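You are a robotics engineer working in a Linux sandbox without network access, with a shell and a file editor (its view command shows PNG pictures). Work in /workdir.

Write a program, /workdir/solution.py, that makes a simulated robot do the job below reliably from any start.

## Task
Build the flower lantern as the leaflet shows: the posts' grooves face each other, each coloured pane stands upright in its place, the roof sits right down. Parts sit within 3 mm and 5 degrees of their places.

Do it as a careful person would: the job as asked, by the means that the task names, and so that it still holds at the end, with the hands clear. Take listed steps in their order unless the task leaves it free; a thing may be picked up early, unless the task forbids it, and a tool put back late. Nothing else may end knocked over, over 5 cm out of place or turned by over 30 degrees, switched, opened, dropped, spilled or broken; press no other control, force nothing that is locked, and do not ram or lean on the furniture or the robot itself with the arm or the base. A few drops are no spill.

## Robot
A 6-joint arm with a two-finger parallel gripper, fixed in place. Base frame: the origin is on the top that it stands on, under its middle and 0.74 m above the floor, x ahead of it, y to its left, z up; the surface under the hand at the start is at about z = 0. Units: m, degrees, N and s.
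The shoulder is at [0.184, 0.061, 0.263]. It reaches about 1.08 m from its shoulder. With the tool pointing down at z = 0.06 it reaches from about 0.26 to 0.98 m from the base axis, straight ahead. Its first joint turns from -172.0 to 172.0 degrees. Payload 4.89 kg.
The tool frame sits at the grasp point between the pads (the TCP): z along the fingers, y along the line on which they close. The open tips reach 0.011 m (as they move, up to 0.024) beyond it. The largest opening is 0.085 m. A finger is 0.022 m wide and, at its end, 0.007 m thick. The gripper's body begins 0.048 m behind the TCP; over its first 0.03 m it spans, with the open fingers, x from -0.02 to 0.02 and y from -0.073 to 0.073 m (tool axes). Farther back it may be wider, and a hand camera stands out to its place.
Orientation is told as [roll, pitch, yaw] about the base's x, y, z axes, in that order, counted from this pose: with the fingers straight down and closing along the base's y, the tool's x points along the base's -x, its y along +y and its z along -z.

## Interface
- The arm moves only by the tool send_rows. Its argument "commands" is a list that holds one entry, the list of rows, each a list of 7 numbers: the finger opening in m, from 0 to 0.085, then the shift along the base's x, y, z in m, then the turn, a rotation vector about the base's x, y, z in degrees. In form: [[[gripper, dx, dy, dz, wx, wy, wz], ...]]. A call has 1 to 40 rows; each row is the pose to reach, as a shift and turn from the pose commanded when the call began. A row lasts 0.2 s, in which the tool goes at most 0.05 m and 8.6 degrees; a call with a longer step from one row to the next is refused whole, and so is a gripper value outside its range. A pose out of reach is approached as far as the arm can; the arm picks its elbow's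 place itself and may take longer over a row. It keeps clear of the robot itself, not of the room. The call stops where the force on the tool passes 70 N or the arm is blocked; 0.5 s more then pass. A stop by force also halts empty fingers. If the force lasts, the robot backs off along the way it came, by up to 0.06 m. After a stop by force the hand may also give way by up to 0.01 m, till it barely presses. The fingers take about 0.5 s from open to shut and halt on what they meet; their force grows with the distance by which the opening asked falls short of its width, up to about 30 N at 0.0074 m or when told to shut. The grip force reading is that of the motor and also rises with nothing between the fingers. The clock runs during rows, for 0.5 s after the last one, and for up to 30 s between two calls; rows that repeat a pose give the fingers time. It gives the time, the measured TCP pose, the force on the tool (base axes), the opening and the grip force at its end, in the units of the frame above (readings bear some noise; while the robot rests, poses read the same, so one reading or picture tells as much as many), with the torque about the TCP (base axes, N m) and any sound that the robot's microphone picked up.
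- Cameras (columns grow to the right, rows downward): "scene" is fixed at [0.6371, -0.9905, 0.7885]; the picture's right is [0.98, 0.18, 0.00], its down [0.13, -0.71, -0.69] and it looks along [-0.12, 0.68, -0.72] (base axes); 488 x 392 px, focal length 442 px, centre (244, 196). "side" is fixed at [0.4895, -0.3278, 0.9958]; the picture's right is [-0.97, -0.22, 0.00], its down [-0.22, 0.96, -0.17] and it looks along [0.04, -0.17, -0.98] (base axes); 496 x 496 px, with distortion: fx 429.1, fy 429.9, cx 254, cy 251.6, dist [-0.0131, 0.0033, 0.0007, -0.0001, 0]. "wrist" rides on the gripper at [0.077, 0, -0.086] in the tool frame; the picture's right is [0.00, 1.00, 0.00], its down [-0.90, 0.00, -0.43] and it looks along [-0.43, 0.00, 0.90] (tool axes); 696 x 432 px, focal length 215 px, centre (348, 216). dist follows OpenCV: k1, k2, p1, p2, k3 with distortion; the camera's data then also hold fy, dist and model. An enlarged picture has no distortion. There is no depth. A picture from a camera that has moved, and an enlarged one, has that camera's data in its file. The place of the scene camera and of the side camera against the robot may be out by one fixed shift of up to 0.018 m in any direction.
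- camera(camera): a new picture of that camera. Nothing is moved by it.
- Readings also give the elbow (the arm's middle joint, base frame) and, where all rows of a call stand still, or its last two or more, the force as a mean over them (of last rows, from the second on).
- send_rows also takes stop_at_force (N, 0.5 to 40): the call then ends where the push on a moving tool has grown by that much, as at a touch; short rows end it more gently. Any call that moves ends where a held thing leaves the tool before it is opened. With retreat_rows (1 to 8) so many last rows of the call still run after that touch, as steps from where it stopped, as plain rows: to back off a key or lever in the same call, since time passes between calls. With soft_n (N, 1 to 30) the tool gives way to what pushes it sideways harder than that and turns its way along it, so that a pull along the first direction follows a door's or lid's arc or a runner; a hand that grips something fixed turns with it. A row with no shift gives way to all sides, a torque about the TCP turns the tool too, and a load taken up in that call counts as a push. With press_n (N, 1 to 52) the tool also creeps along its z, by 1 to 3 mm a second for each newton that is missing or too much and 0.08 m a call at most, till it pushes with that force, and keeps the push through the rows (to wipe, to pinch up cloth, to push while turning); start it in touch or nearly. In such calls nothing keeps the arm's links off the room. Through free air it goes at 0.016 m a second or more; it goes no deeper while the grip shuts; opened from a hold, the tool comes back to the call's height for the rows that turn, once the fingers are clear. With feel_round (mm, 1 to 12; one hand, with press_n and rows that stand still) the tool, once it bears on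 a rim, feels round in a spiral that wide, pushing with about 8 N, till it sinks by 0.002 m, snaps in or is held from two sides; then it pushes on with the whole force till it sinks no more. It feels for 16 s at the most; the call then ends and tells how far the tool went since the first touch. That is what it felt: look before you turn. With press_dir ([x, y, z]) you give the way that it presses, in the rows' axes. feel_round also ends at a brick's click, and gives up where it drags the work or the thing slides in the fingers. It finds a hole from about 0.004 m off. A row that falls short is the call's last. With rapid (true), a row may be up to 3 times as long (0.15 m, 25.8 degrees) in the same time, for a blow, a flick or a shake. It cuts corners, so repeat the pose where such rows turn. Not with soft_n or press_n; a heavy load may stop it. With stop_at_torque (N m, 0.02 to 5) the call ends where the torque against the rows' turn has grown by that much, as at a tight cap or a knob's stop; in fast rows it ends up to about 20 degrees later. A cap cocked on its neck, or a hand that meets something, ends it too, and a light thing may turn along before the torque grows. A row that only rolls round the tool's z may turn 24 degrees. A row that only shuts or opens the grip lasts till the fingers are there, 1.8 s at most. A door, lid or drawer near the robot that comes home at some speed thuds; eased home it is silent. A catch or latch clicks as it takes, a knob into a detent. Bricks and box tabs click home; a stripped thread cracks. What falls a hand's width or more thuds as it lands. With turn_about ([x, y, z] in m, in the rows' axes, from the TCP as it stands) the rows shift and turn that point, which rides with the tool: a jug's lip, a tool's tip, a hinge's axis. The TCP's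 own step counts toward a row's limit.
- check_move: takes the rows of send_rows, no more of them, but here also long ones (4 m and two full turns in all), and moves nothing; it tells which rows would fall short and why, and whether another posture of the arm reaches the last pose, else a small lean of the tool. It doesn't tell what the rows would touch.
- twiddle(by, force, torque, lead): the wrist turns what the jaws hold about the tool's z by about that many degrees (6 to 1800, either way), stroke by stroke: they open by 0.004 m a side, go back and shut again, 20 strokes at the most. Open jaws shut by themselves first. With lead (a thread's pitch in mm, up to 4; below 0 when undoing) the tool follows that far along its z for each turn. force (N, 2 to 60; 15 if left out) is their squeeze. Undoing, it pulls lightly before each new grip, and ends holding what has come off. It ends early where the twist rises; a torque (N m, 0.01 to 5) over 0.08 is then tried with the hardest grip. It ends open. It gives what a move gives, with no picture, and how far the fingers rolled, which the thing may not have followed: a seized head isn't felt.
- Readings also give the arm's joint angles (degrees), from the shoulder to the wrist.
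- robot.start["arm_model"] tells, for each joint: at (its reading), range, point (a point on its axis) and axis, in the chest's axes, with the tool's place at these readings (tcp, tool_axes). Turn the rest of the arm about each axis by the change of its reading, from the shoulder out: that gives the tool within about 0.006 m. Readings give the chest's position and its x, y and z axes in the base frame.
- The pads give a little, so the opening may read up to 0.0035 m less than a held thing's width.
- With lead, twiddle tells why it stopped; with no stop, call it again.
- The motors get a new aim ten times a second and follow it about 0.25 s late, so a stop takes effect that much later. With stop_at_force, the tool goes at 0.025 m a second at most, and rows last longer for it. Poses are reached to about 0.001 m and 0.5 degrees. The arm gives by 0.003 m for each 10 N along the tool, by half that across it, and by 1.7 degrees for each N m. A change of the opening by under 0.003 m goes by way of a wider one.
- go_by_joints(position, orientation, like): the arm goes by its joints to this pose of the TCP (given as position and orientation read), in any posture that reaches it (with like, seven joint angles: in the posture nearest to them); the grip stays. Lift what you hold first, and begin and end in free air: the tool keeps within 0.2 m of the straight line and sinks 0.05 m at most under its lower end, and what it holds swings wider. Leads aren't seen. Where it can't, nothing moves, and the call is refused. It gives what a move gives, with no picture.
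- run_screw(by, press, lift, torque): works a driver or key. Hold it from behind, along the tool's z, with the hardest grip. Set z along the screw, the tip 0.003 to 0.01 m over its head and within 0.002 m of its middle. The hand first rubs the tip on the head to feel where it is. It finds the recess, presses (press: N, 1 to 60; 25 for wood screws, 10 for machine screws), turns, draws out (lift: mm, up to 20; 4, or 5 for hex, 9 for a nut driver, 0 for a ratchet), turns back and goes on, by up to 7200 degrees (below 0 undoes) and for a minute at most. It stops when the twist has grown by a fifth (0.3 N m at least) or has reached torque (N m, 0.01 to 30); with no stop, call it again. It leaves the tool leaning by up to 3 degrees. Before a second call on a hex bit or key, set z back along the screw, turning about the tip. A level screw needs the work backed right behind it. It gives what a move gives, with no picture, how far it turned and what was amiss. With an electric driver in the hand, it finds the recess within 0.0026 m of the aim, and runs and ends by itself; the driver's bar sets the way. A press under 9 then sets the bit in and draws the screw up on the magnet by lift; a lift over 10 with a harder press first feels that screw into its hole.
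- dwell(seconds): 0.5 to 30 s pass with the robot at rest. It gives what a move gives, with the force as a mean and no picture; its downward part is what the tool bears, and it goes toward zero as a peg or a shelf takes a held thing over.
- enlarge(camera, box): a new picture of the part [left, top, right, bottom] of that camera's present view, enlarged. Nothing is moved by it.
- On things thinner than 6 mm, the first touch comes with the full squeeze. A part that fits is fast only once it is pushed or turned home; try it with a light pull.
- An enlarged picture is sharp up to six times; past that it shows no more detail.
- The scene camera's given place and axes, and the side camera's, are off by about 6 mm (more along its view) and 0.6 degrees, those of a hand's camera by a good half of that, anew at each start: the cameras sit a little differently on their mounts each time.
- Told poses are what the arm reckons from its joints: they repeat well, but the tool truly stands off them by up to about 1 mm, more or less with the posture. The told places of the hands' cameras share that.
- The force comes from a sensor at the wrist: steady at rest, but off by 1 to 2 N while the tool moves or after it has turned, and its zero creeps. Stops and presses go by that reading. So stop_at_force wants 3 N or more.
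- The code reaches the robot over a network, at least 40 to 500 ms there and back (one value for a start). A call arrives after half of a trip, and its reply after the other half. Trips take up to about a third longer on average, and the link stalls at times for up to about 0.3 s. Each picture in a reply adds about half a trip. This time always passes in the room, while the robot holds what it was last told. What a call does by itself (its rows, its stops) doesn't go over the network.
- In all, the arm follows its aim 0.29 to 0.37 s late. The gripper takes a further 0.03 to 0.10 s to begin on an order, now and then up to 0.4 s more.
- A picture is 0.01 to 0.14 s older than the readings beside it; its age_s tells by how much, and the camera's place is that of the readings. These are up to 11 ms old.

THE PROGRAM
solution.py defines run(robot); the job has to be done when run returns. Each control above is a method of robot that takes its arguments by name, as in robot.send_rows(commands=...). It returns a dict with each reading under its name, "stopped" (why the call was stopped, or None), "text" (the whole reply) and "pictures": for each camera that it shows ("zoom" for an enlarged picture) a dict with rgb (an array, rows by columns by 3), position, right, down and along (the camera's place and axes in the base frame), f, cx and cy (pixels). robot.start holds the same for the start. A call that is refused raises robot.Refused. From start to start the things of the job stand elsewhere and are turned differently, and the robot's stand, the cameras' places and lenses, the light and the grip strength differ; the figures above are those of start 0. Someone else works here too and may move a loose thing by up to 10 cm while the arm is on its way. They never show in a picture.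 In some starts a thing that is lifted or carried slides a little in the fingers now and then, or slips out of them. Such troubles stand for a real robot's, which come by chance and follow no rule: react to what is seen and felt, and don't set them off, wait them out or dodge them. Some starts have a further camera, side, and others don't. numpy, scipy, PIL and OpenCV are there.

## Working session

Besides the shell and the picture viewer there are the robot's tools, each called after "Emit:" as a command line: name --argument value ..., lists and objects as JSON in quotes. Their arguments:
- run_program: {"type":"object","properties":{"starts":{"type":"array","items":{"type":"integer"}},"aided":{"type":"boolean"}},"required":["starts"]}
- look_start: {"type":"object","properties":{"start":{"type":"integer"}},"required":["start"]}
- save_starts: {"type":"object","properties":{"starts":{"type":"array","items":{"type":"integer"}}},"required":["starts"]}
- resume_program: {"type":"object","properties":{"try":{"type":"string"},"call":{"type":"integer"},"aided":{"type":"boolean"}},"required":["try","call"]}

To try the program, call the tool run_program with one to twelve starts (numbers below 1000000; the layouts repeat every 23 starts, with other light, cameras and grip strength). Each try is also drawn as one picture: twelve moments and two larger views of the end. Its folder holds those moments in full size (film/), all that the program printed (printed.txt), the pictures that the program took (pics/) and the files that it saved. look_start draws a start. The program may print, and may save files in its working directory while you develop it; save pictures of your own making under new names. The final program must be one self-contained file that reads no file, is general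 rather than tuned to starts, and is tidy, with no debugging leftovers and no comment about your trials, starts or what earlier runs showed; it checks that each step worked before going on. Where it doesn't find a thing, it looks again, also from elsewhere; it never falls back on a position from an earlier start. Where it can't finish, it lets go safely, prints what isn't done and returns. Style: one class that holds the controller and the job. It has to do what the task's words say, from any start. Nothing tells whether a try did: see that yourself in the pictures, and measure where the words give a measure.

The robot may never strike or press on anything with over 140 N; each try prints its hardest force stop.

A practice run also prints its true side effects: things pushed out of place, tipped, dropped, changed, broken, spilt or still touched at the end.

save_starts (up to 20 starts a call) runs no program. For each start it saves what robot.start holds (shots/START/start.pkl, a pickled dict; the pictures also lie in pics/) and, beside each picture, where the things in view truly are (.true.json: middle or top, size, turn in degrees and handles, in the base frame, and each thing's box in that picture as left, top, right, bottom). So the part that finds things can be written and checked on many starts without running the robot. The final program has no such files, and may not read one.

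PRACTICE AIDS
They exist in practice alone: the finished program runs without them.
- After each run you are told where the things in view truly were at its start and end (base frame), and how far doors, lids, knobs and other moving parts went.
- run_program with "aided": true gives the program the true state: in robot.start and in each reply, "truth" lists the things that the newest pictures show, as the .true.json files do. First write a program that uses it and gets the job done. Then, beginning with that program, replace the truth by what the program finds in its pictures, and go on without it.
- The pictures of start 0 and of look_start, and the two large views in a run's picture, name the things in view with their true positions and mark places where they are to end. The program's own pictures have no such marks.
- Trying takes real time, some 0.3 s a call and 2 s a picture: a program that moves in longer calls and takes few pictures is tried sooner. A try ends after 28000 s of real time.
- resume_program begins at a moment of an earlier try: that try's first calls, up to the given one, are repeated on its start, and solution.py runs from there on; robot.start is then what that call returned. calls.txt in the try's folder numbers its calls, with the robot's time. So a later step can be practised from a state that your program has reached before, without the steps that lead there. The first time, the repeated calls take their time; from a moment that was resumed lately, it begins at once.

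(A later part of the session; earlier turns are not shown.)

Emit:
run_program --starts '[423,424,425,426,427,428,429,430,431,432,433,434]'

```text
start 423: the program ran to its end; ended at 506 s after 307 calls; force stops 0; side effects: none; picture: runs/052_start423/film.png
truly, at the start (base frame, m): lantern post middle [0.3, -0.358, 0.08], turned 45.0 degrees; lantern post middle [0.342, -0.4, 0.08], turned -45.0 degrees; lantern post middle [0.346, -0.312, 0.08], turned -135.0 degrees; lantern post middle [0.388, -0.354, 0.08], turned 135.0 degrees; pink flower pane middle [0.682, -0.598, 0.067], turned -45.0 degrees; yellow flower pane middle [0.604, -0.676, 0.067], turned -45.0 degrees; green flower pane middle [0.721, -0.559, 0.067], turned -45.0 degrees; blue flower pane middle [0.643, -0.637, 0.067], turned -45.0 degrees; battery candle middle [0.63, -0.486, 0.033], turned 41.0 degrees; lantern roof middle [0.43, -0.263, 0.038], turned -33.0 degrees; lantern base middle [0.491, -0.499, 0.029], turned -45.0 degrees; lantern work board middle [0.53, -0.46, 0.017], turned -45.0 degrees
truly, at the end (base frame, m): lantern post middle [0.491, -0.56, 0.095], turned 45.0 degrees; lantern post middle [0.43, -0.499, 0.095], turned -45.0 degrees; lantern post middle [0.491, -0.438, 0.095], turned -135.0 degrees; lantern post middle [0.552, -0.499, 0.095], turned 135.0 degrees; pink flower pane middle [0.46, -0.529, 0.098], turned -45.0 degrees; yellow flower pane middle [0.522, -0.53, 0.098], turned -135.0 degrees; green flower pane middle [0.521, -0.469, 0.098], turned -45.0 degrees; blue flower pane middle [0.461, -0.468, 0.098], turned -135.0 degrees; battery candle middle [0.491, -0.499, 0.067], turned 42.0 degrees; lantern roof middle [0.491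, -0.499, 0.182], turned -45.0 degrees; lantern base middle [0.491, -0.499, 0.029], turned -45.0 degrees; lantern work board middle [0.529, -0.46, 0.017], turned -45.0 degrees
The lantern is built.

start 424: the program ran to its end; ended at 576 s after 330 calls; force stops 0; side effects: none; picture: runs/052_start424/film.png
truly, at the start (base frame, m): lantern post middle [0.3, -0.429, 0.08], turned 45.0 degrees; lantern post middle [0.342, -0.471, 0.08], turned -45.0 degrees; lantern post middle [0.346, -0.383, 0.08], turned -135.0 degrees; lantern post middle [0.388, -0.425, 0.08], turned 135.0 degrees; pink flower pane middle [0.682, -0.669, 0.067], turned -45.0 degrees; yellow flower pane middle [0.604, -0.747, 0.067], turned -45.0 degrees; green flower pane middle [0.721, -0.63, 0.067], turned -45.0 degrees; blue flower pane middle [0.643, -0.708, 0.067], turned -45.0 degrees; battery candle middle [0.613, -0.459, 0.033], turned -11.0 degrees; lantern roof middle [0.482, -0.381, 0.038], turned -45.0 degrees
truly, at the end (base frame, m): lantern post middle [0.491, -0.631, 0.095], turned 45.0 degrees; lantern post middle [0.43, -0.57, 0.095], turned -45.0 degrees; lantern post middle [0.491, -0.509, 0.095], turned -135.0 degrees; lantern post middle [0.552, -0.57, 0.095], turned 135.0 degrees; pink flower pane middle [0.461, -0.6, 0.098], turned -45.0 degrees; yellow flower pane middle [0.521, -0.6, 0.098], turned -135.0 degrees; green flower pane middle [0.521, -0.539, 0.098], turned -45.0 degrees; blue flower pane middle [0.461, -0.539, 0.098], turned -135.0 degrees; lantern roof middle [0.491, -0.57, 0.182], turned -45.0 degrees; lantern base middle [0.491, -0.57, 0.029], turned -45.0 degrees; lantern work board middle [0.53, -0.531, 0.017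], turned -45.0 degrees
The lantern is built.

start 425: the program ran to its end; ended at 466 s after 308 calls; force stops 0; side effects: none; picture: runs/052_start425/film.png
truly, at the start (base frame, m): lantern post middle [0.3, -0.429, 0.08], turned 45.0 degrees; lantern post middle [0.342, -0.471, 0.08], turned -45.0 degrees; lantern post middle [0.346, -0.383, 0.08], turned -135.0 degrees; lantern post middle [0.388, -0.425, 0.08], turned 135.0 degrees; pink flower pane middle [0.682, -0.669, 0.067], turned -45.0 degrees; yellow flower pane middle [0.604, -0.747, 0.067], turned -45.0 degrees; green flower pane middle [0.721, -0.63, 0.067], turned -45.0 degrees; blue flower pane middle [0.643, -0.708, 0.067], turned -45.0 degrees; battery candle middle [0.601, -0.622, 0.033], turned 147.0 degrees; lantern roof middle [0.445, -0.345, 0.038], turned 37.0 degrees; lantern base middle [0.491, -0.57, 0.029], turned -45.0 degrees; lantern leaflet middle [0.702, -0.305, 0.133], turned -46.0 degrees
truly, at the end (base frame, m): lantern post middle [0.49, -0.631, 0.095], turned 45.0 degrees; lantern post middle [0.43, -0.57, 0.095], turned -45.0 degrees; lantern post middle [0.552, -0.57, 0.095], turned 135.0 degrees; pink flower pane middle [0.46, -0.6, 0.098], turned -45.0 degrees; yellow flower pane middle [0.521, -0.601, 0.098], turned -135.0 degrees; blue flower pane middle [0.461, -0.54, 0.098], turned -135.0 degrees; battery candle middle [0.491, -0.571, 0.067], turned 146.0 degrees; lantern roof middle [0.49, -0.57, 0.182], turned 45.0 degrees; lantern base middle [0.491, -0.57, 0.029], turned -45.0 degrees; lantern work board middle [0.529, -0.531, 0.017], turned -45.0 degrees
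The lantern is built.

start 426: the program ran to its end; ended at 577 s after 332 calls; force stops 0; side effects: none; picture: runs/052_start426/film.png
truly, at the start (base frame, m): lantern post middle [0.371, -0.287, 0.08], turned 45.0 degrees; lantern post middle [0.413, -0.33, 0.08], turned -45.0 degrees; lantern post middle [0.416, -0.241, 0.08], turned -135.0 degrees; lantern post middle [0.459, -0.284, 0.08], turned 135.0 degrees; pink flower pane middle [0.752, -0.528, 0.067], turned -45.0 degrees; yellow flower pane middle [0.675, -0.605, 0.067], turned -45.0 degrees; green flower pane middle [0.791, -0.489, 0.067], turned -45.0 degrees; blue flower pane middle [0.713, -0.566, 0.067], turned -45.0 degrees; battery candle middle [0.462, -0.487, 0.028], turned 123.0 degrees; lantern roof middle [0.552, -0.24, 0.038], turned -45.0 degrees; lantern base middle [0.561, -0.429, 0.029], turned -45.0 degrees
truly, at the end (base frame, m): lantern post middle [0.562, -0.489, 0.095], turned 45.0 degrees; lantern post middle [0.501, -0.428, 0.095], turned -45.0 degrees; lantern post middle [0.623, -0.428, 0.095], turned 135.0 degrees; pink flower pane middle [0.531, -0.459, 0.098], turned -45.0 degrees; yellow flower pane middle [0.592, -0.459, 0.098], turned -135.0 degrees; blue flower pane middle [0.532, -0.398, 0.098], turned -135.0 degrees; battery candle middle [0.562, -0.429, 0.067], turned 123.0 degrees; lantern roof middle [0.562, -0.428, 0.182], turned -45.0 degrees; lantern base middle [0.562, -0.428, 0.029], turned -45.0 degrees; lantern work board middle [0.6, -0.39, 0.017], turned -45.0 degrees; lantern leaflet middle [0.798, -0.199, 0.133], turned -44.0 degrees
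post: it slipped out of the fingers
The lantern is built.

start 427: the program ran to its end; ended at 479 s after 308 calls; force stops 0; side effects: none; picture: runs/052_start427/film.png
truly, at the start (base frame, m): lantern post middle [0.371, -0.216, 0.08], turned 45.0 degrees; lantern post middle [0.413, -0.259, 0.08], turned -45.0 degrees; lantern post middle [0.416, -0.17, 0.08], turned -135.0 degrees; lantern post middle [0.459, -0.213, 0.08], turned 135.0 degrees; pink flower pane middle [0.752, -0.457, 0.067], turned -45.0 degrees; yellow flower pane middle [0.675, -0.535, 0.067], turned -45.0 degrees; green flower pane middle [0.791, -0.418, 0.067], turned -45.0 degrees; blue flower pane middle [0.713, -0.496, 0.067], turned -45.0 degrees; battery candle middle [0.621, -0.578, 0.028], turned -35.0 degrees; lantern roof middle [0.552, -0.169, 0.038], turned -45.0 degrees; lantern leaflet middle [0.775, -0.104, 0.133], turned -46.0 degrees
truly, at the end (base frame, m): lantern post middle [0.561, -0.419, 0.095], turned 45.0 degrees; lantern post middle [0.501, -0.358, 0.095], turned -45.0 degrees; lantern post middle [0.561, -0.297, 0.095], turned -135.0 degrees; lantern post middle [0.622, -0.358, 0.095], turned 135.0 degrees; pink flower pane middle [0.531, -0.388, 0.098], turned -45.0 degrees; yellow flower pane middle [0.593, -0.388, 0.098], turned -135.0 degrees; green flower pane middle [0.592, -0.328, 0.098], turned -45.0 degrees; blue flower pane middle [0.532, -0.328, 0.098], turned -135.0 degrees; battery candle middle [0.561, -0.358, 0.067], turned -35.0 degrees; lantern roof middle [0.562, -0.358, 0.182], turned -45.0 degrees; lantern base middle [0.561, -0.358, 0.029], turned -45.0 degrees; lantern work board middle [0.6, -0.319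, 0.017], turned -45.0 degrees
The lantern is built.

start 428: the program ran to its end; ended at 462 s after 315 calls; force stops 0; side effects: none; picture: runs/052_start428/film.png
truly, at the start (base frame, m): lantern post middle [0.371, -0.287, 0.08], turned 45.0 degrees; lantern post middle [0.413, -0.33, 0.08], turned -45.0 degrees; lantern post middle [0.416, -0.241, 0.08], turned -135.0 degrees; lantern post middle [0.459, -0.284, 0.08], turned 135.0 degrees; pink flower pane middle [0.752, -0.528, 0.067], turned -45.0 degrees; yellow flower pane middle [0.675, -0.605, 0.067], turned -45.0 degrees; green flower pane middle [0.791, -0.489, 0.067], turned -45.0 degrees; blue flower pane middle [0.713, -0.566, 0.067], turned -45.0 degrees; battery candle middle [0.374, -0.351, 0.033], turned -40.0 degrees; lantern roof middle [0.552, -0.24, 0.038], turned -45.0 degrees; lantern leaflet middle [0.767, -0.157, 0.133], turned -45.0 degrees
truly, at the end (base frame, m): lantern post middle [0.561, -0.49, 0.095], turned 44.0 degrees; lantern post middle [0.5, -0.429, 0.095], turned -45.0 degrees; lantern post middle [0.622, -0.429, 0.095], turned 135.0 degrees; pink flower pane middle [0.53, -0.459, 0.098], turned -45.0 degrees; yellow flower pane middle [0.592, -0.46, 0.098], turned -135.0 degrees; blue flower pane middle [0.53, -0.399, 0.098], turned -135.0 degrees; lantern roof middle [0.561, -0.429, 0.182], turned -45.0 degrees; lantern base middle [0.561, -0.429, 0.029], turned -45.0 degrees; lantern work board middle [0.6, -0.39, 0.017], turned -45.0 degrees
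The lantern is built.

start 429: the program ran to its end; ended at 504 s after 332 calls; force stops 0; side effects: none; picture: runs/052_start429/film.png
truly, at the start (base frame, m): lantern post middle [0.3, -0.358, 0.08], turned 45.0 degrees; lantern post middle [0.342, -0.4, 0.08], turned -45.0 degrees; lantern post middle [0.346, -0.312, 0.08], turned -135.0 degrees; lantern post middle [0.388, -0.354, 0.08], turned 135.0 degrees; pink flower pane middle [0.682, -0.598, 0.067], turned -45.0 degrees; yellow flower pane middle [0.604, -0.676, 0.067], turned -45.0 degrees; green flower pane middle [0.721, -0.559, 0.067], turned -45.0 degrees; blue flower pane middle [0.643, -0.637, 0.067], turned -45.0 degrees; battery candle middle [0.684, -0.716, 0.033], turned 168.0 degrees; lantern roof middle [0.482, -0.31, 0.038], turned -45.0 degrees; lantern leaflet middle [0.722, -0.269, 0.133], turned -45.0 degrees; lantern work board middle [0.53, -0.46, 0.017], turned -45.0 degrees; lantern base middle [0.491, -0.499, 0.029], turned -45.0 degrees
truly, at the end (base frame, m): lantern post middle [0.491, -0.56, 0.095], turned 45.0 degrees; lantern post middle [0.43, -0.499, 0.095], turned -45.0 degrees; lantern post middle [0.491, -0.439, 0.095], turned -135.0 degrees; lantern post middle [0.552, -0.5, 0.095], turned 135.0 degrees; pink flower pane middle [0.461, -0.53, 0.098], turned -45.0 degrees; yellow flower pane middle [0.521, -0.53, 0.098], turned -135.0 degrees; green flower pane middle [0.521, -0.469, 0.098], turned -45.0 degrees; blue flower pane middle [0.461, -0.469, 0.098], turned -135.0 degrees; battery candle middle [0.491, -0.499, 0.067], turned 168.0 degrees; lantern roof middle [0.491, -0.5, 0.182], turned -45.0 degrees; lantern base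 middle [0.491, -0.499, 0.029], turned -45.0 degrees; lantern work board middle [0.53, -0.46, 0.017], turned -45.0 degrees; lantern leaflet middle [0.722, -0.269, 0.133], turned -45.0 degrees
roof: it slipped out of the fingers
The lantern is built.

start 430: the program ran to its end; ended at 450 s after 307 calls; force stops 0; side effects: none; picture: runs/052_start430/film.png
truly, at the start (base frame, m): lantern post middle [0.264, -0.393, 0.08], turned 45.0 degrees; lantern post middle [0.307, -0.436, 0.08], turned -45.0 degrees; lantern post middle [0.31, -0.347, 0.08], turned -135.0 degrees; lantern post middle [0.353, -0.39, 0.08], turned 135.0 degrees; pink flower pane middle [0.646, -0.634, 0.067], turned -45.0 degrees; yellow flower pane middle [0.568, -0.711, 0.067], turned -45.0 degrees; green flower pane middle [0.685, -0.595, 0.067], turned -45.0 degrees; blue flower pane middle [0.607, -0.672, 0.067], turned -45.0 degrees; battery candle middle [0.677, -0.53, 0.033], turned -64.0 degrees; lantern roof middle [0.446, -0.346, 0.038], turned -45.0 degrees; lantern base middle [0.455, -0.535, 0.029], turned -45.0 degrees; lantern work board middle [0.494, -0.496, 0.017], turned -45.0 degrees; lantern leaflet middle [0.747, -0.355, 0.133], turned -47.0 degrees
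truly, at the end (base frame, m): lantern post middle [0.456, -0.595, 0.095], turned 45.0 degrees; lantern post middle [0.395, -0.534, 0.095], turned -45.0 degrees; lantern post middle [0.456, -0.474, 0.095], turned -135.0 degrees; lantern post middle [0.517, -0.534, 0.095], turned 135.0 degrees; pink flower pane middle [0.425, -0.565, 0.098], turned -45.0 degrees; yellow flower pane middle [0.487, -0.565, 0.098], turned -135.0 degrees; green flower pane middle [0.486, -0.504, 0.098], turned -45.0 degrees; blue flower pane middle [0.426, -0.504, 0.098], turned -135.0 degrees; battery candle middle [0.456, -0.534, 0.067], turned -64.0 degrees; lantern roof middle [0.456, -0.534, 0.182], turned -45.0 degrees; lantern base middle [0.456, -0.534, 0.029], turned -45.0 degrees; lantern work board middle [0.494, -0.496, 0.017], turned -45.0 degrees; lantern leaflet middle [0.747, -0.355, 0.133], turned -47.0 degrees
The lantern is built.

start 431: the program ran to its end; ended at 476 s after 318 calls; force stops 0; side effects: none; picture: runs/052_start431/film.png
truly, at the start (base frame, m): lantern post middle [0.3, -0.358, 0.08], turned 45.0 degrees; lantern post middle [0.342, -0.4, 0.08], turned -45.0 degrees; lantern post middle [0.346, -0.312, 0.08], turned -135.0 degrees; lantern post middle [0.388, -0.354, 0.08], turned 135.0 degrees; pink flower pane middle [0.682, -0.598, 0.067], turned -45.0 degrees; yellow flower pane middle [0.604, -0.676, 0.067], turned -45.0 degrees; green flower pane middle [0.721, -0.559, 0.067], turned -45.0 degrees; blue flower pane middle [0.643, -0.637, 0.067], turned -45.0 degrees; battery candle middle [0.562, -0.397, 0.033], turned 164.0 degrees; lantern roof middle [0.482, -0.31, 0.038], turned -45.0 degrees; lantern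 base middle [0.491, -0.499, 0.029], turned -45.0 degrees; lantern work board middle [0.53, -0.46, 0.017], turned -45.0 degrees
truly, at the end (base frame, m): lantern post middle [0.491, -0.56, 0.095], turned 45.0 degrees; lantern post middle [0.43, -0.499, 0.095], turned -45.0 degrees; lantern post middle [0.491, -0.438, 0.095], turned -135.0 degrees; lantern post middle [0.552, -0.499, 0.095], turned 135.0 degrees; pink flower pane middle [0.46, -0.529, 0.098], turned -45.0 degrees; yellow flower pane middle [0.522, -0.529, 0.098], turned -135.0 degrees; green flower pane middle [0.521, -0.469, 0.098], turned -45.0 degrees; blue flower pane middle [0.461, -0.468, 0.098], turned -135.0 degrees; battery candle middle [0.49, -0.499, 0.067], turned 164.0 degrees; lantern roof middle [0.491, -0.499, 0.182], turned -45.0 degrees; lantern base middle [0.491, -0.499, 0.029], turned -45.0 degrees; lantern work board middle [0.53, -0.46, 0.017], turned -45.0 degrees
The lantern is built.

start 432: the program ran to its end; ended at 444 s after 307 calls; force stops 0; side effects: none; picture: runs/052_start432/film.png
truly, at the start (base frame, m): lantern post middle [0.335, -0.322, 0.08], turned 45.0 degrees; lantern post middle [0.378, -0.365, 0.08], turned -45.0 degrees; lantern post middle [0.381, -0.276, 0.08], turned -135.0 degrees; lantern post middle [0.424, -0.319, 0.08], turned 135.0 degrees; pink flower pane middle [0.717, -0.563, 0.067], turned -45.0 degrees; yellow flower pane middle [0.639, -0.641, 0.067], turned -45.0 degrees; green flower pane middle [0.756, -0.524, 0.067], turned -45.0 degrees; blue flower pane middle [0.678, -0.602, 0.067], turned -45.0 degrees; battery candle middle [0.494, -0.592, 0.028], turned -67.0 degrees; lantern roof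 middle [0.517, -0.275, 0.038], turned -45.0 degrees; lantern base middle [0.526, -0.464, 0.029], turned -45.0 degrees
truly, at the end (base frame, m): lantern post middle [0.526, -0.525, 0.095], turned 45.0 degrees; lantern post middle [0.465, -0.464, 0.095], turned -45.0 degrees; lantern post middle [0.587, -0.464, 0.095], turned 135.0 degrees; pink flower pane middle [0.495, -0.495, 0.098], turned -45.0 degrees; yellow flower pane middle [0.556, -0.494, 0.098], turned -135.0 degrees; green flower pane middle [0.556, -0.434, 0.098], turned -45.0 degrees; blue flower pane middle [0.496, -0.434, 0.098], turned -135.0 degrees; battery candle middle [0.526, -0.464, 0.067], turned -68.0 degrees; lantern roof middle [0.526, -0.464, 0.182], turned -45.0 degrees; lantern base middle [0.526, -0.464, 0.029], turned -45.0 degrees; lantern work board middle [0.565, -0.425, 0.017], turned -45.0 degrees
The lantern is built.

start 433: the program ran to its end; ended at 436 s after 307 calls; force stops 0; side effects: none; picture: runs/052_start433/film.png
truly, at the start (base frame, m): lantern post middle [0.335, -0.393, 0.08], turned 45.0 degrees; lantern post middle [0.378, -0.436, 0.08], turned -45.0 degrees; lantern post middle [0.381, -0.347, 0.08], turned -135.0 degrees; lantern post middle [0.424, -0.39, 0.08], turned 135.0 degrees; pink flower pane middle [0.717, -0.634, 0.067], turned -45.0 degrees; yellow flower pane middle [0.639, -0.711, 0.067], turned -45.0 degrees; green flower pane middle [0.756, -0.595, 0.067], turned -45.0 degrees; blue flower pane middle [0.678, -0.672, 0.067], turned -45.0 degrees; battery candle middle [0.607, -0.598, 0.033], turned 139.0 degrees; lantern roof middle [0.517, -0.346, 0.038], turned -45.0 degrees; lantern base middle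 [0.526, -0.535, 0.029], turned -45.0 degrees; lantern work board middle [0.565, -0.496, 0.017], turned -45.0 degrees
truly, at the end (base frame, m): lantern post middle [0.526, -0.595, 0.095], turned 45.0 degrees; lantern post middle [0.466, -0.534, 0.095], turned -45.0 degrees; lantern post middle [0.526, -0.474, 0.095], turned -135.0 degrees; lantern post middle [0.587, -0.534, 0.095], turned 135.0 degrees; pink flower pane middle [0.496, -0.565, 0.098], turned -45.0 degrees; yellow flower pane middle [0.557, -0.565, 0.098], turned -135.0 degrees; green flower pane middle [0.556, -0.504, 0.098], turned -45.0 degrees; blue flower pane middle [0.496, -0.504, 0.098], turned -135.0 degrees; battery candle middle [0.526, -0.535, 0.067], turned 139.0 degrees; lantern roof middle [0.526, -0.535, 0.182], turned -45.0 degrees; lantern base middle [0.526, -0.535, 0.029], turned -45.0 degrees; lantern work board middle [0.565, -0.496, 0.017], turned -45.0 degrees
The lantern is built.

start 434: the program ran to its end; ended at 486 s after 313 calls; force stops 0; side effects: none; picture: runs/052_start434/film.png
truly, at the start (base frame, m): lantern post middle [0.371, -0.287, 0.08], turned 45.0 degrees; lantern post middle [0.413, -0.33, 0.08], turned -45.0 degrees; lantern post middle [0.416, -0.241, 0.08], turned -135.0 degrees; lantern post middle [0.459, -0.284, 0.08], turned 135.0 degrees; pink flower pane middle [0.752, -0.528, 0.067], turned -45.0 degrees; yellow flower pane middle [0.675, -0.605, 0.067], turned -45.0 degrees; green flower pane middle [0.791, -0.489, 0.067], turned -45.0 degrees; blue flower pane middle [0.713, -0.566, 0.067], turned -45.0 degrees; battery candle middle [0.783, -0.403, 0.033], turned -12.0 degrees; lantern roof middle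 [0.552, -0.24, 0.038], turned -45.0 degrees; lantern base middle [0.561, -0.429, 0.029], turned -45.0 degrees; lantern work board middle [0.6, -0.39, 0.017], turned -45.0 degrees
truly, at the end (base frame, m): lantern post middle [0.562, -0.489, 0.095], turned 44.0 degrees; lantern post middle [0.501, -0.429, 0.095], turned -45.0 degrees; lantern post middle [0.622, -0.428, 0.095], turned 135.0 degrees; pink flower pane middle [0.531, -0.459, 0.098], turned -45.0 degrees; yellow flower pane middle [0.592, -0.459, 0.098], turned -135.0 degrees; battery candle middle [0.561, -0.429, 0.067], turned -71.0 degrees; lantern roof middle [0.562, -0.428, 0.182], turned -45.0 degrees; lantern base middle [0.561, -0.429, 0.029], turned -45.0 degrees; lantern work board middle [0.6, -0.39, 0.017], turned -45.0 degrees
The lantern is built.
```

```bash
cd /workdir && tail -45 runs/052_start434/calls.txt | cut -c1-150; ls runs/052_start434/pics/*.png | tail -22 | xargs -n1 basename | tr '\n' ' '; cat runs/052_start434/pics/$(ls runs/052_start434/pics | grep json | tail -1)
```

```text
269 415.6 s enlarge
270 415.9 s enlarge
271 417.6 s send_rows
272 419.8 s send_rows
273 426.2 s send_rows
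274 428.1 s send_rows
275 429.6 s send_rows
276 432.6 s send_rows
277 434.5 s send_rows
278 434.7 s enlarge
279 436.6 s send_rows
280 436.7 s enlarge
281 439.8 s send_rows
282 440.0 s enlarge
283 443.1 s send_rows
284 443.3 s enlarge
285 445.4 s send_rows
286 445.5 s enlarge
287 448.2 s send_rows
288 448.4 s enlarge
289 452.2 s send_rows
290 452.3 s enlarge
291 455.1 s send_rows
292 456.6 s send_rows
293 458.4 s send_rows
294 460.6 s send_rows
295 464.1 s send_rows
296 464.2 s enlarge
297 464.5 s enlarge
298 464.8 s enlarge
299 467.4 s send_rows
300 468.8 s send_rows
301 469.0 s enlarge
302 469.2 s enlarge
303 469.5 s enlarge
304 471.6 s send_rows
305 473.6 s send_rows
306 475.4 s send_rows
307 477.0 s send_rows
308 479.8 s send_rows
309 481.4 s send_rows
310 481.5 s enlarge
311 483.4 s send_rows
312 483.6 s enlarge
313 485.5 s send_rows
295_zoom.png 301_zoom.png 302_zoom.png 304_zoom.png 307_zoom.png 308_zoom.png 309_zoom.png 318_zoom.png 320_zoom.png 322_zoom.png 324_zoom.png 326_zoom.png 328_zoom.png 330_zoom.png 337_zoom.png 338_zoom.png 339_zoom.png 342_zoom.png 343_zoom.png 344_zoom.png 351_zoom.png 354_zoom.png {"position": [0.596, -0.4299, 0.3736], "right": [0.6915, 0.7177, -0.0823], "down": [0.714, -0.6617, 0.229], "along": [0.1098, -0.2171, -0.97], "f": 512.9, "cx": 362.3, "cy": 417.4, "age_s": 0.037}
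```

```bash
cd /workdir && cat > /tmp/m.py <<'EOF'
import glob,os,sys,cv2,numpy as np
def pick(d):
    calls=[l.split()[3] for l in open(d+'/calls.txt') if len(l.split())>3 and l.split()[0].isdigit()]
    zooms=sorted(glob.glob(d+'/pics/*_zoom.png'),key=lambda p:int(os.path.basename(p).split('_')[0]))
    s=''.join('e' if c=='enlarge' else 's' for c in calls)
    # the looks that follow a release: a triple of enlarges, >=5 moves, then single enlarges
    import re
    ends=[m.end() for m in re.finditer(r'eeess{4,}ese',s)]
    k=s[:ends[-2]].count('e')
    off=len(zooms)-s.count('e')
    return zooms[k-1+off],len(ends),off
tiles=[]
for d in sorted(glob.glob('runs/05[12]_start*')):
    if d.endswith('406'): continue
    p,n,off=pick(d); print(d,p[-12:],n,off)
    im=cv2.resize(cv2.imread(p),(400,248),interpolation=cv2.INTER_AREA)
    cv2.putText(im,d[-3:],(5,22),0,0.7,(0,255,255),2); tiles.append(im)
while len(tiles)%4: tiles.append(tiles[0]*0)
cv2.imwrite('/tmp/open_lanterns.png',np.vstack([np.hstack(tiles[i:i+4]) for i in range(0,len(tiles),4)]))
EOF
python /tmp/m.py
```

```text
runs/051_start412 319_zoom.png 8 0
runs/051_start413 336_zoom.png 10 0
runs/051_start414 340_zoom.png 10 0
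runs/051_start415 311_zoom.png 10 0
runs/051_start416 313_zoom.png 10 0
runs/051_start417 336_zoom.png 10 0
runs/051_start418 317_zoom.png 10 0
runs/051_start419 353_zoom.png 10 0
runs/051_start420 319_zoom.png 8 0
runs/051_start421 313_zoom.png 10 0
runs/051_start422 316_zoom.png 10 0
runs/052_start423 315_zoom.png 10 0
runs/052_start424 338_zoom.png 10 0
runs/052_start425 314_zoom.png 10 0
runs/052_start426 341_zoom.png 10 0
runs/052_start427 313_zoom.png 10 0
runs/052_start428 321_zoom.png 8 0
runs/052_start429 312_zoom.png 10 0
runs/052_start430 313_zoom.png 10 0
runs/052_start431 325_zoom.png 10 0
runs/052_start432 313_zoom.png 10 0
runs/052_start433 312_zoom.png 10 0
runs/052_start434 320_zoom.png 8 0
```

View /tmp/open_lanterns.png

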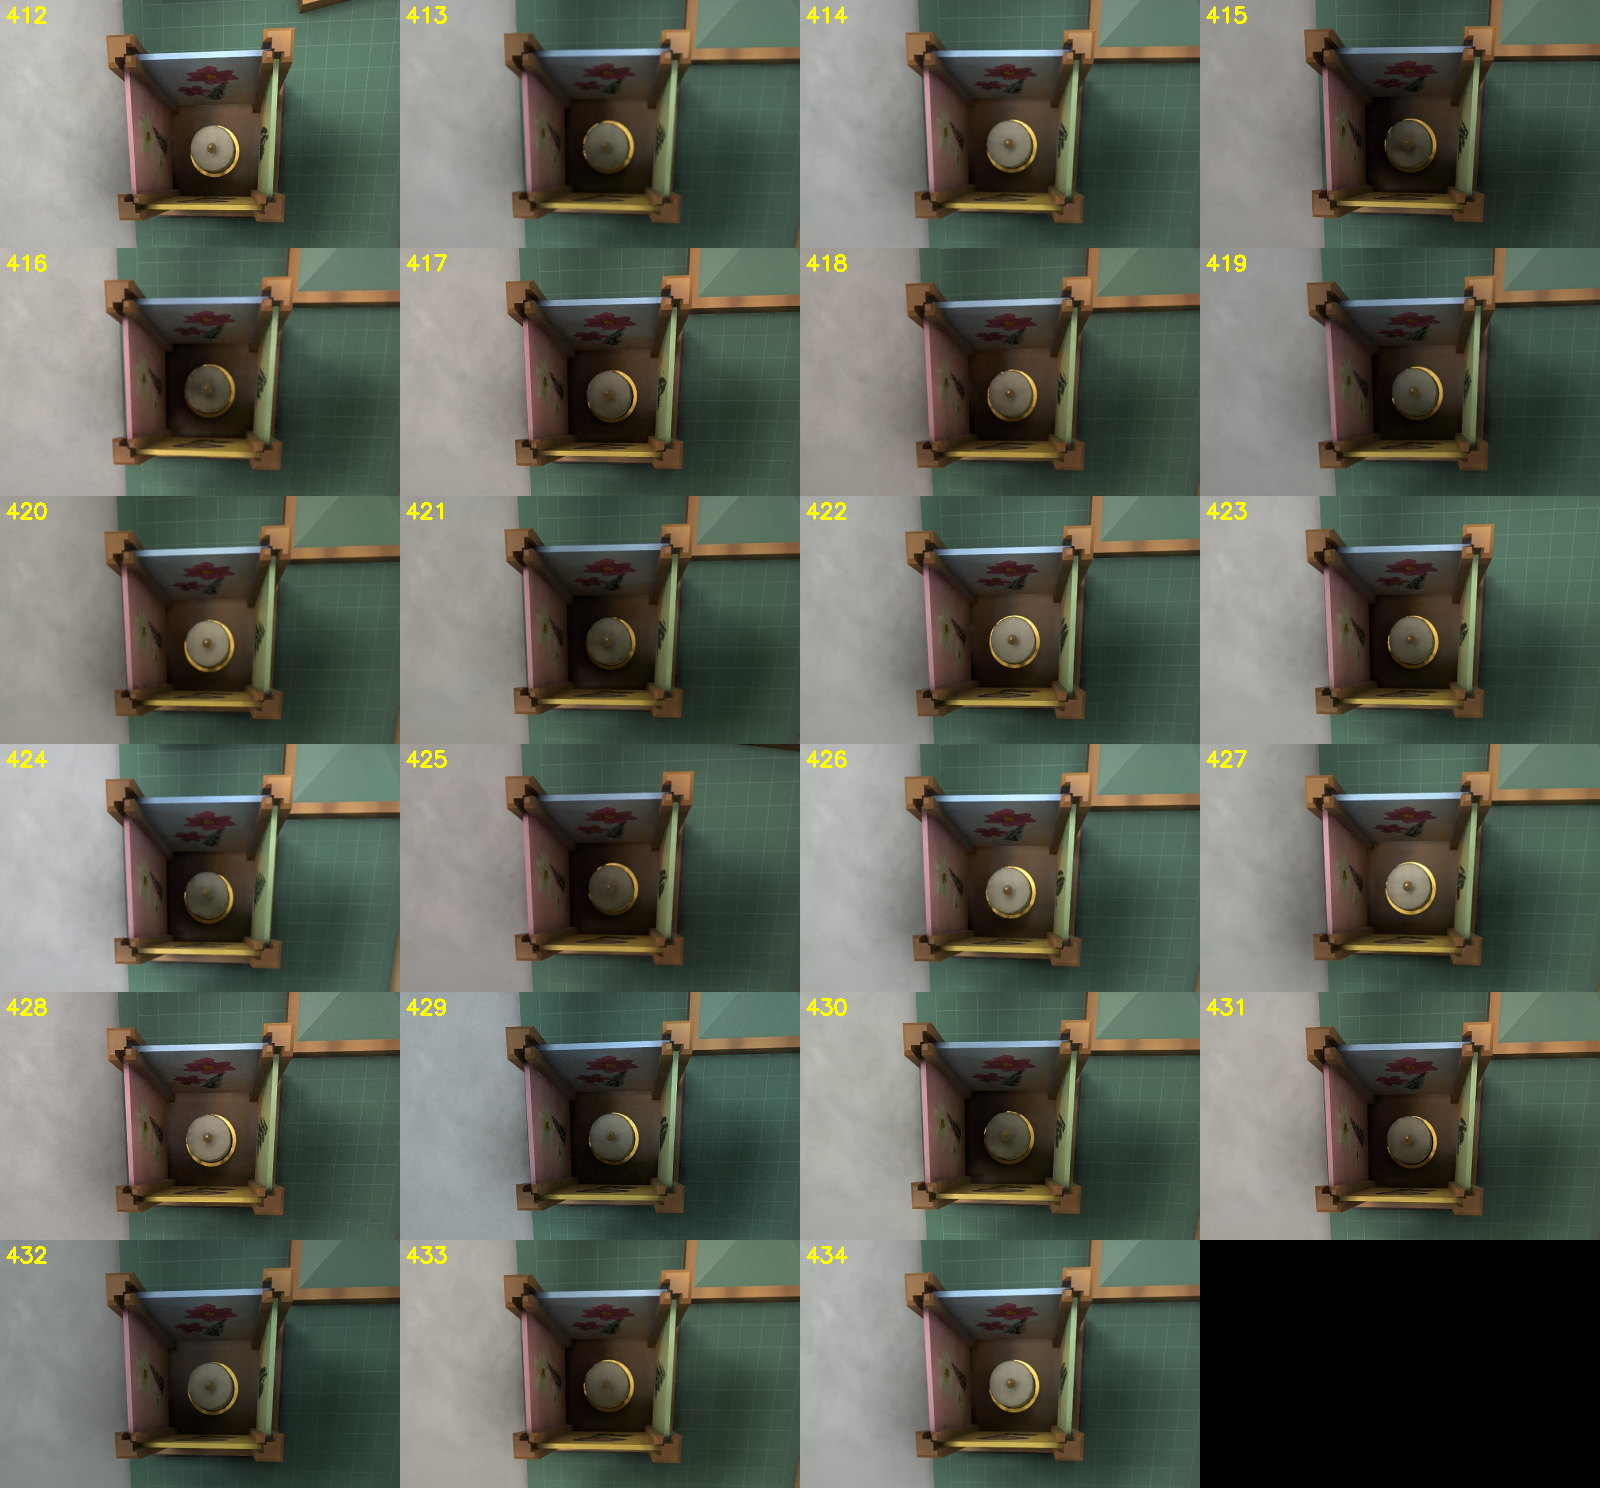

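```bash
cd /workdir && cmp solution.py runs/052_start434/solution.py && cmp solution.py runs/051_start412/solution.py && echo same; grep -nE "open\(|truth|pickle|imwrite|sleep|dwell|^class |print\(" solution.py; python - <<'EOF'
import cv2,glob,numpy as np
f=sorted(glob.glob('/workdir/runs/051_start406/film/*.png'))
ims=[cv2.imread(f[i]) for i in (7,10,11)]
h,w=ims[0].shape[:2]
cv2.imwrite('/tmp/end406.png',np.hstack([cv2.resize(i[int(.38*h):int(.75*h),int(.4*w):int(.7*w)],(500,500),interpolation=cv2.INTER_CUBIC) for i in ims]))
EOF
```

```text
same
728:class LanternBuilder:
1352:                    print(f"{part.name}: {trouble}")
1355:            print("The lantern is built.")
1358:            print(f"Not done, because {trouble}. Still to be fitted: {left}.")
```

View /tmp/end406.png

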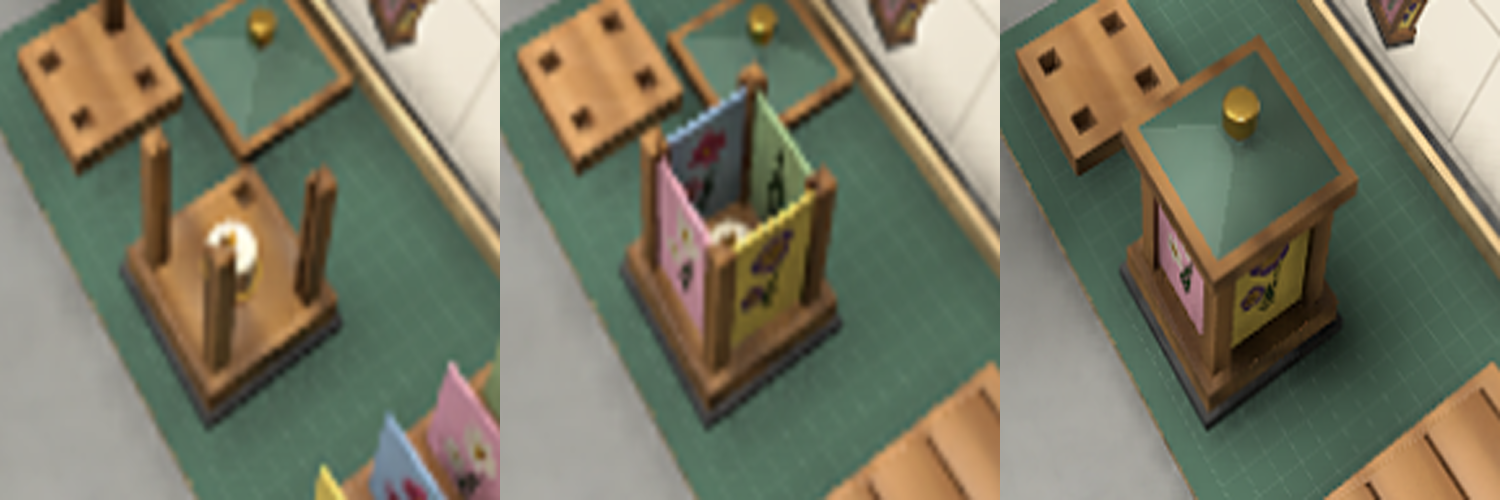

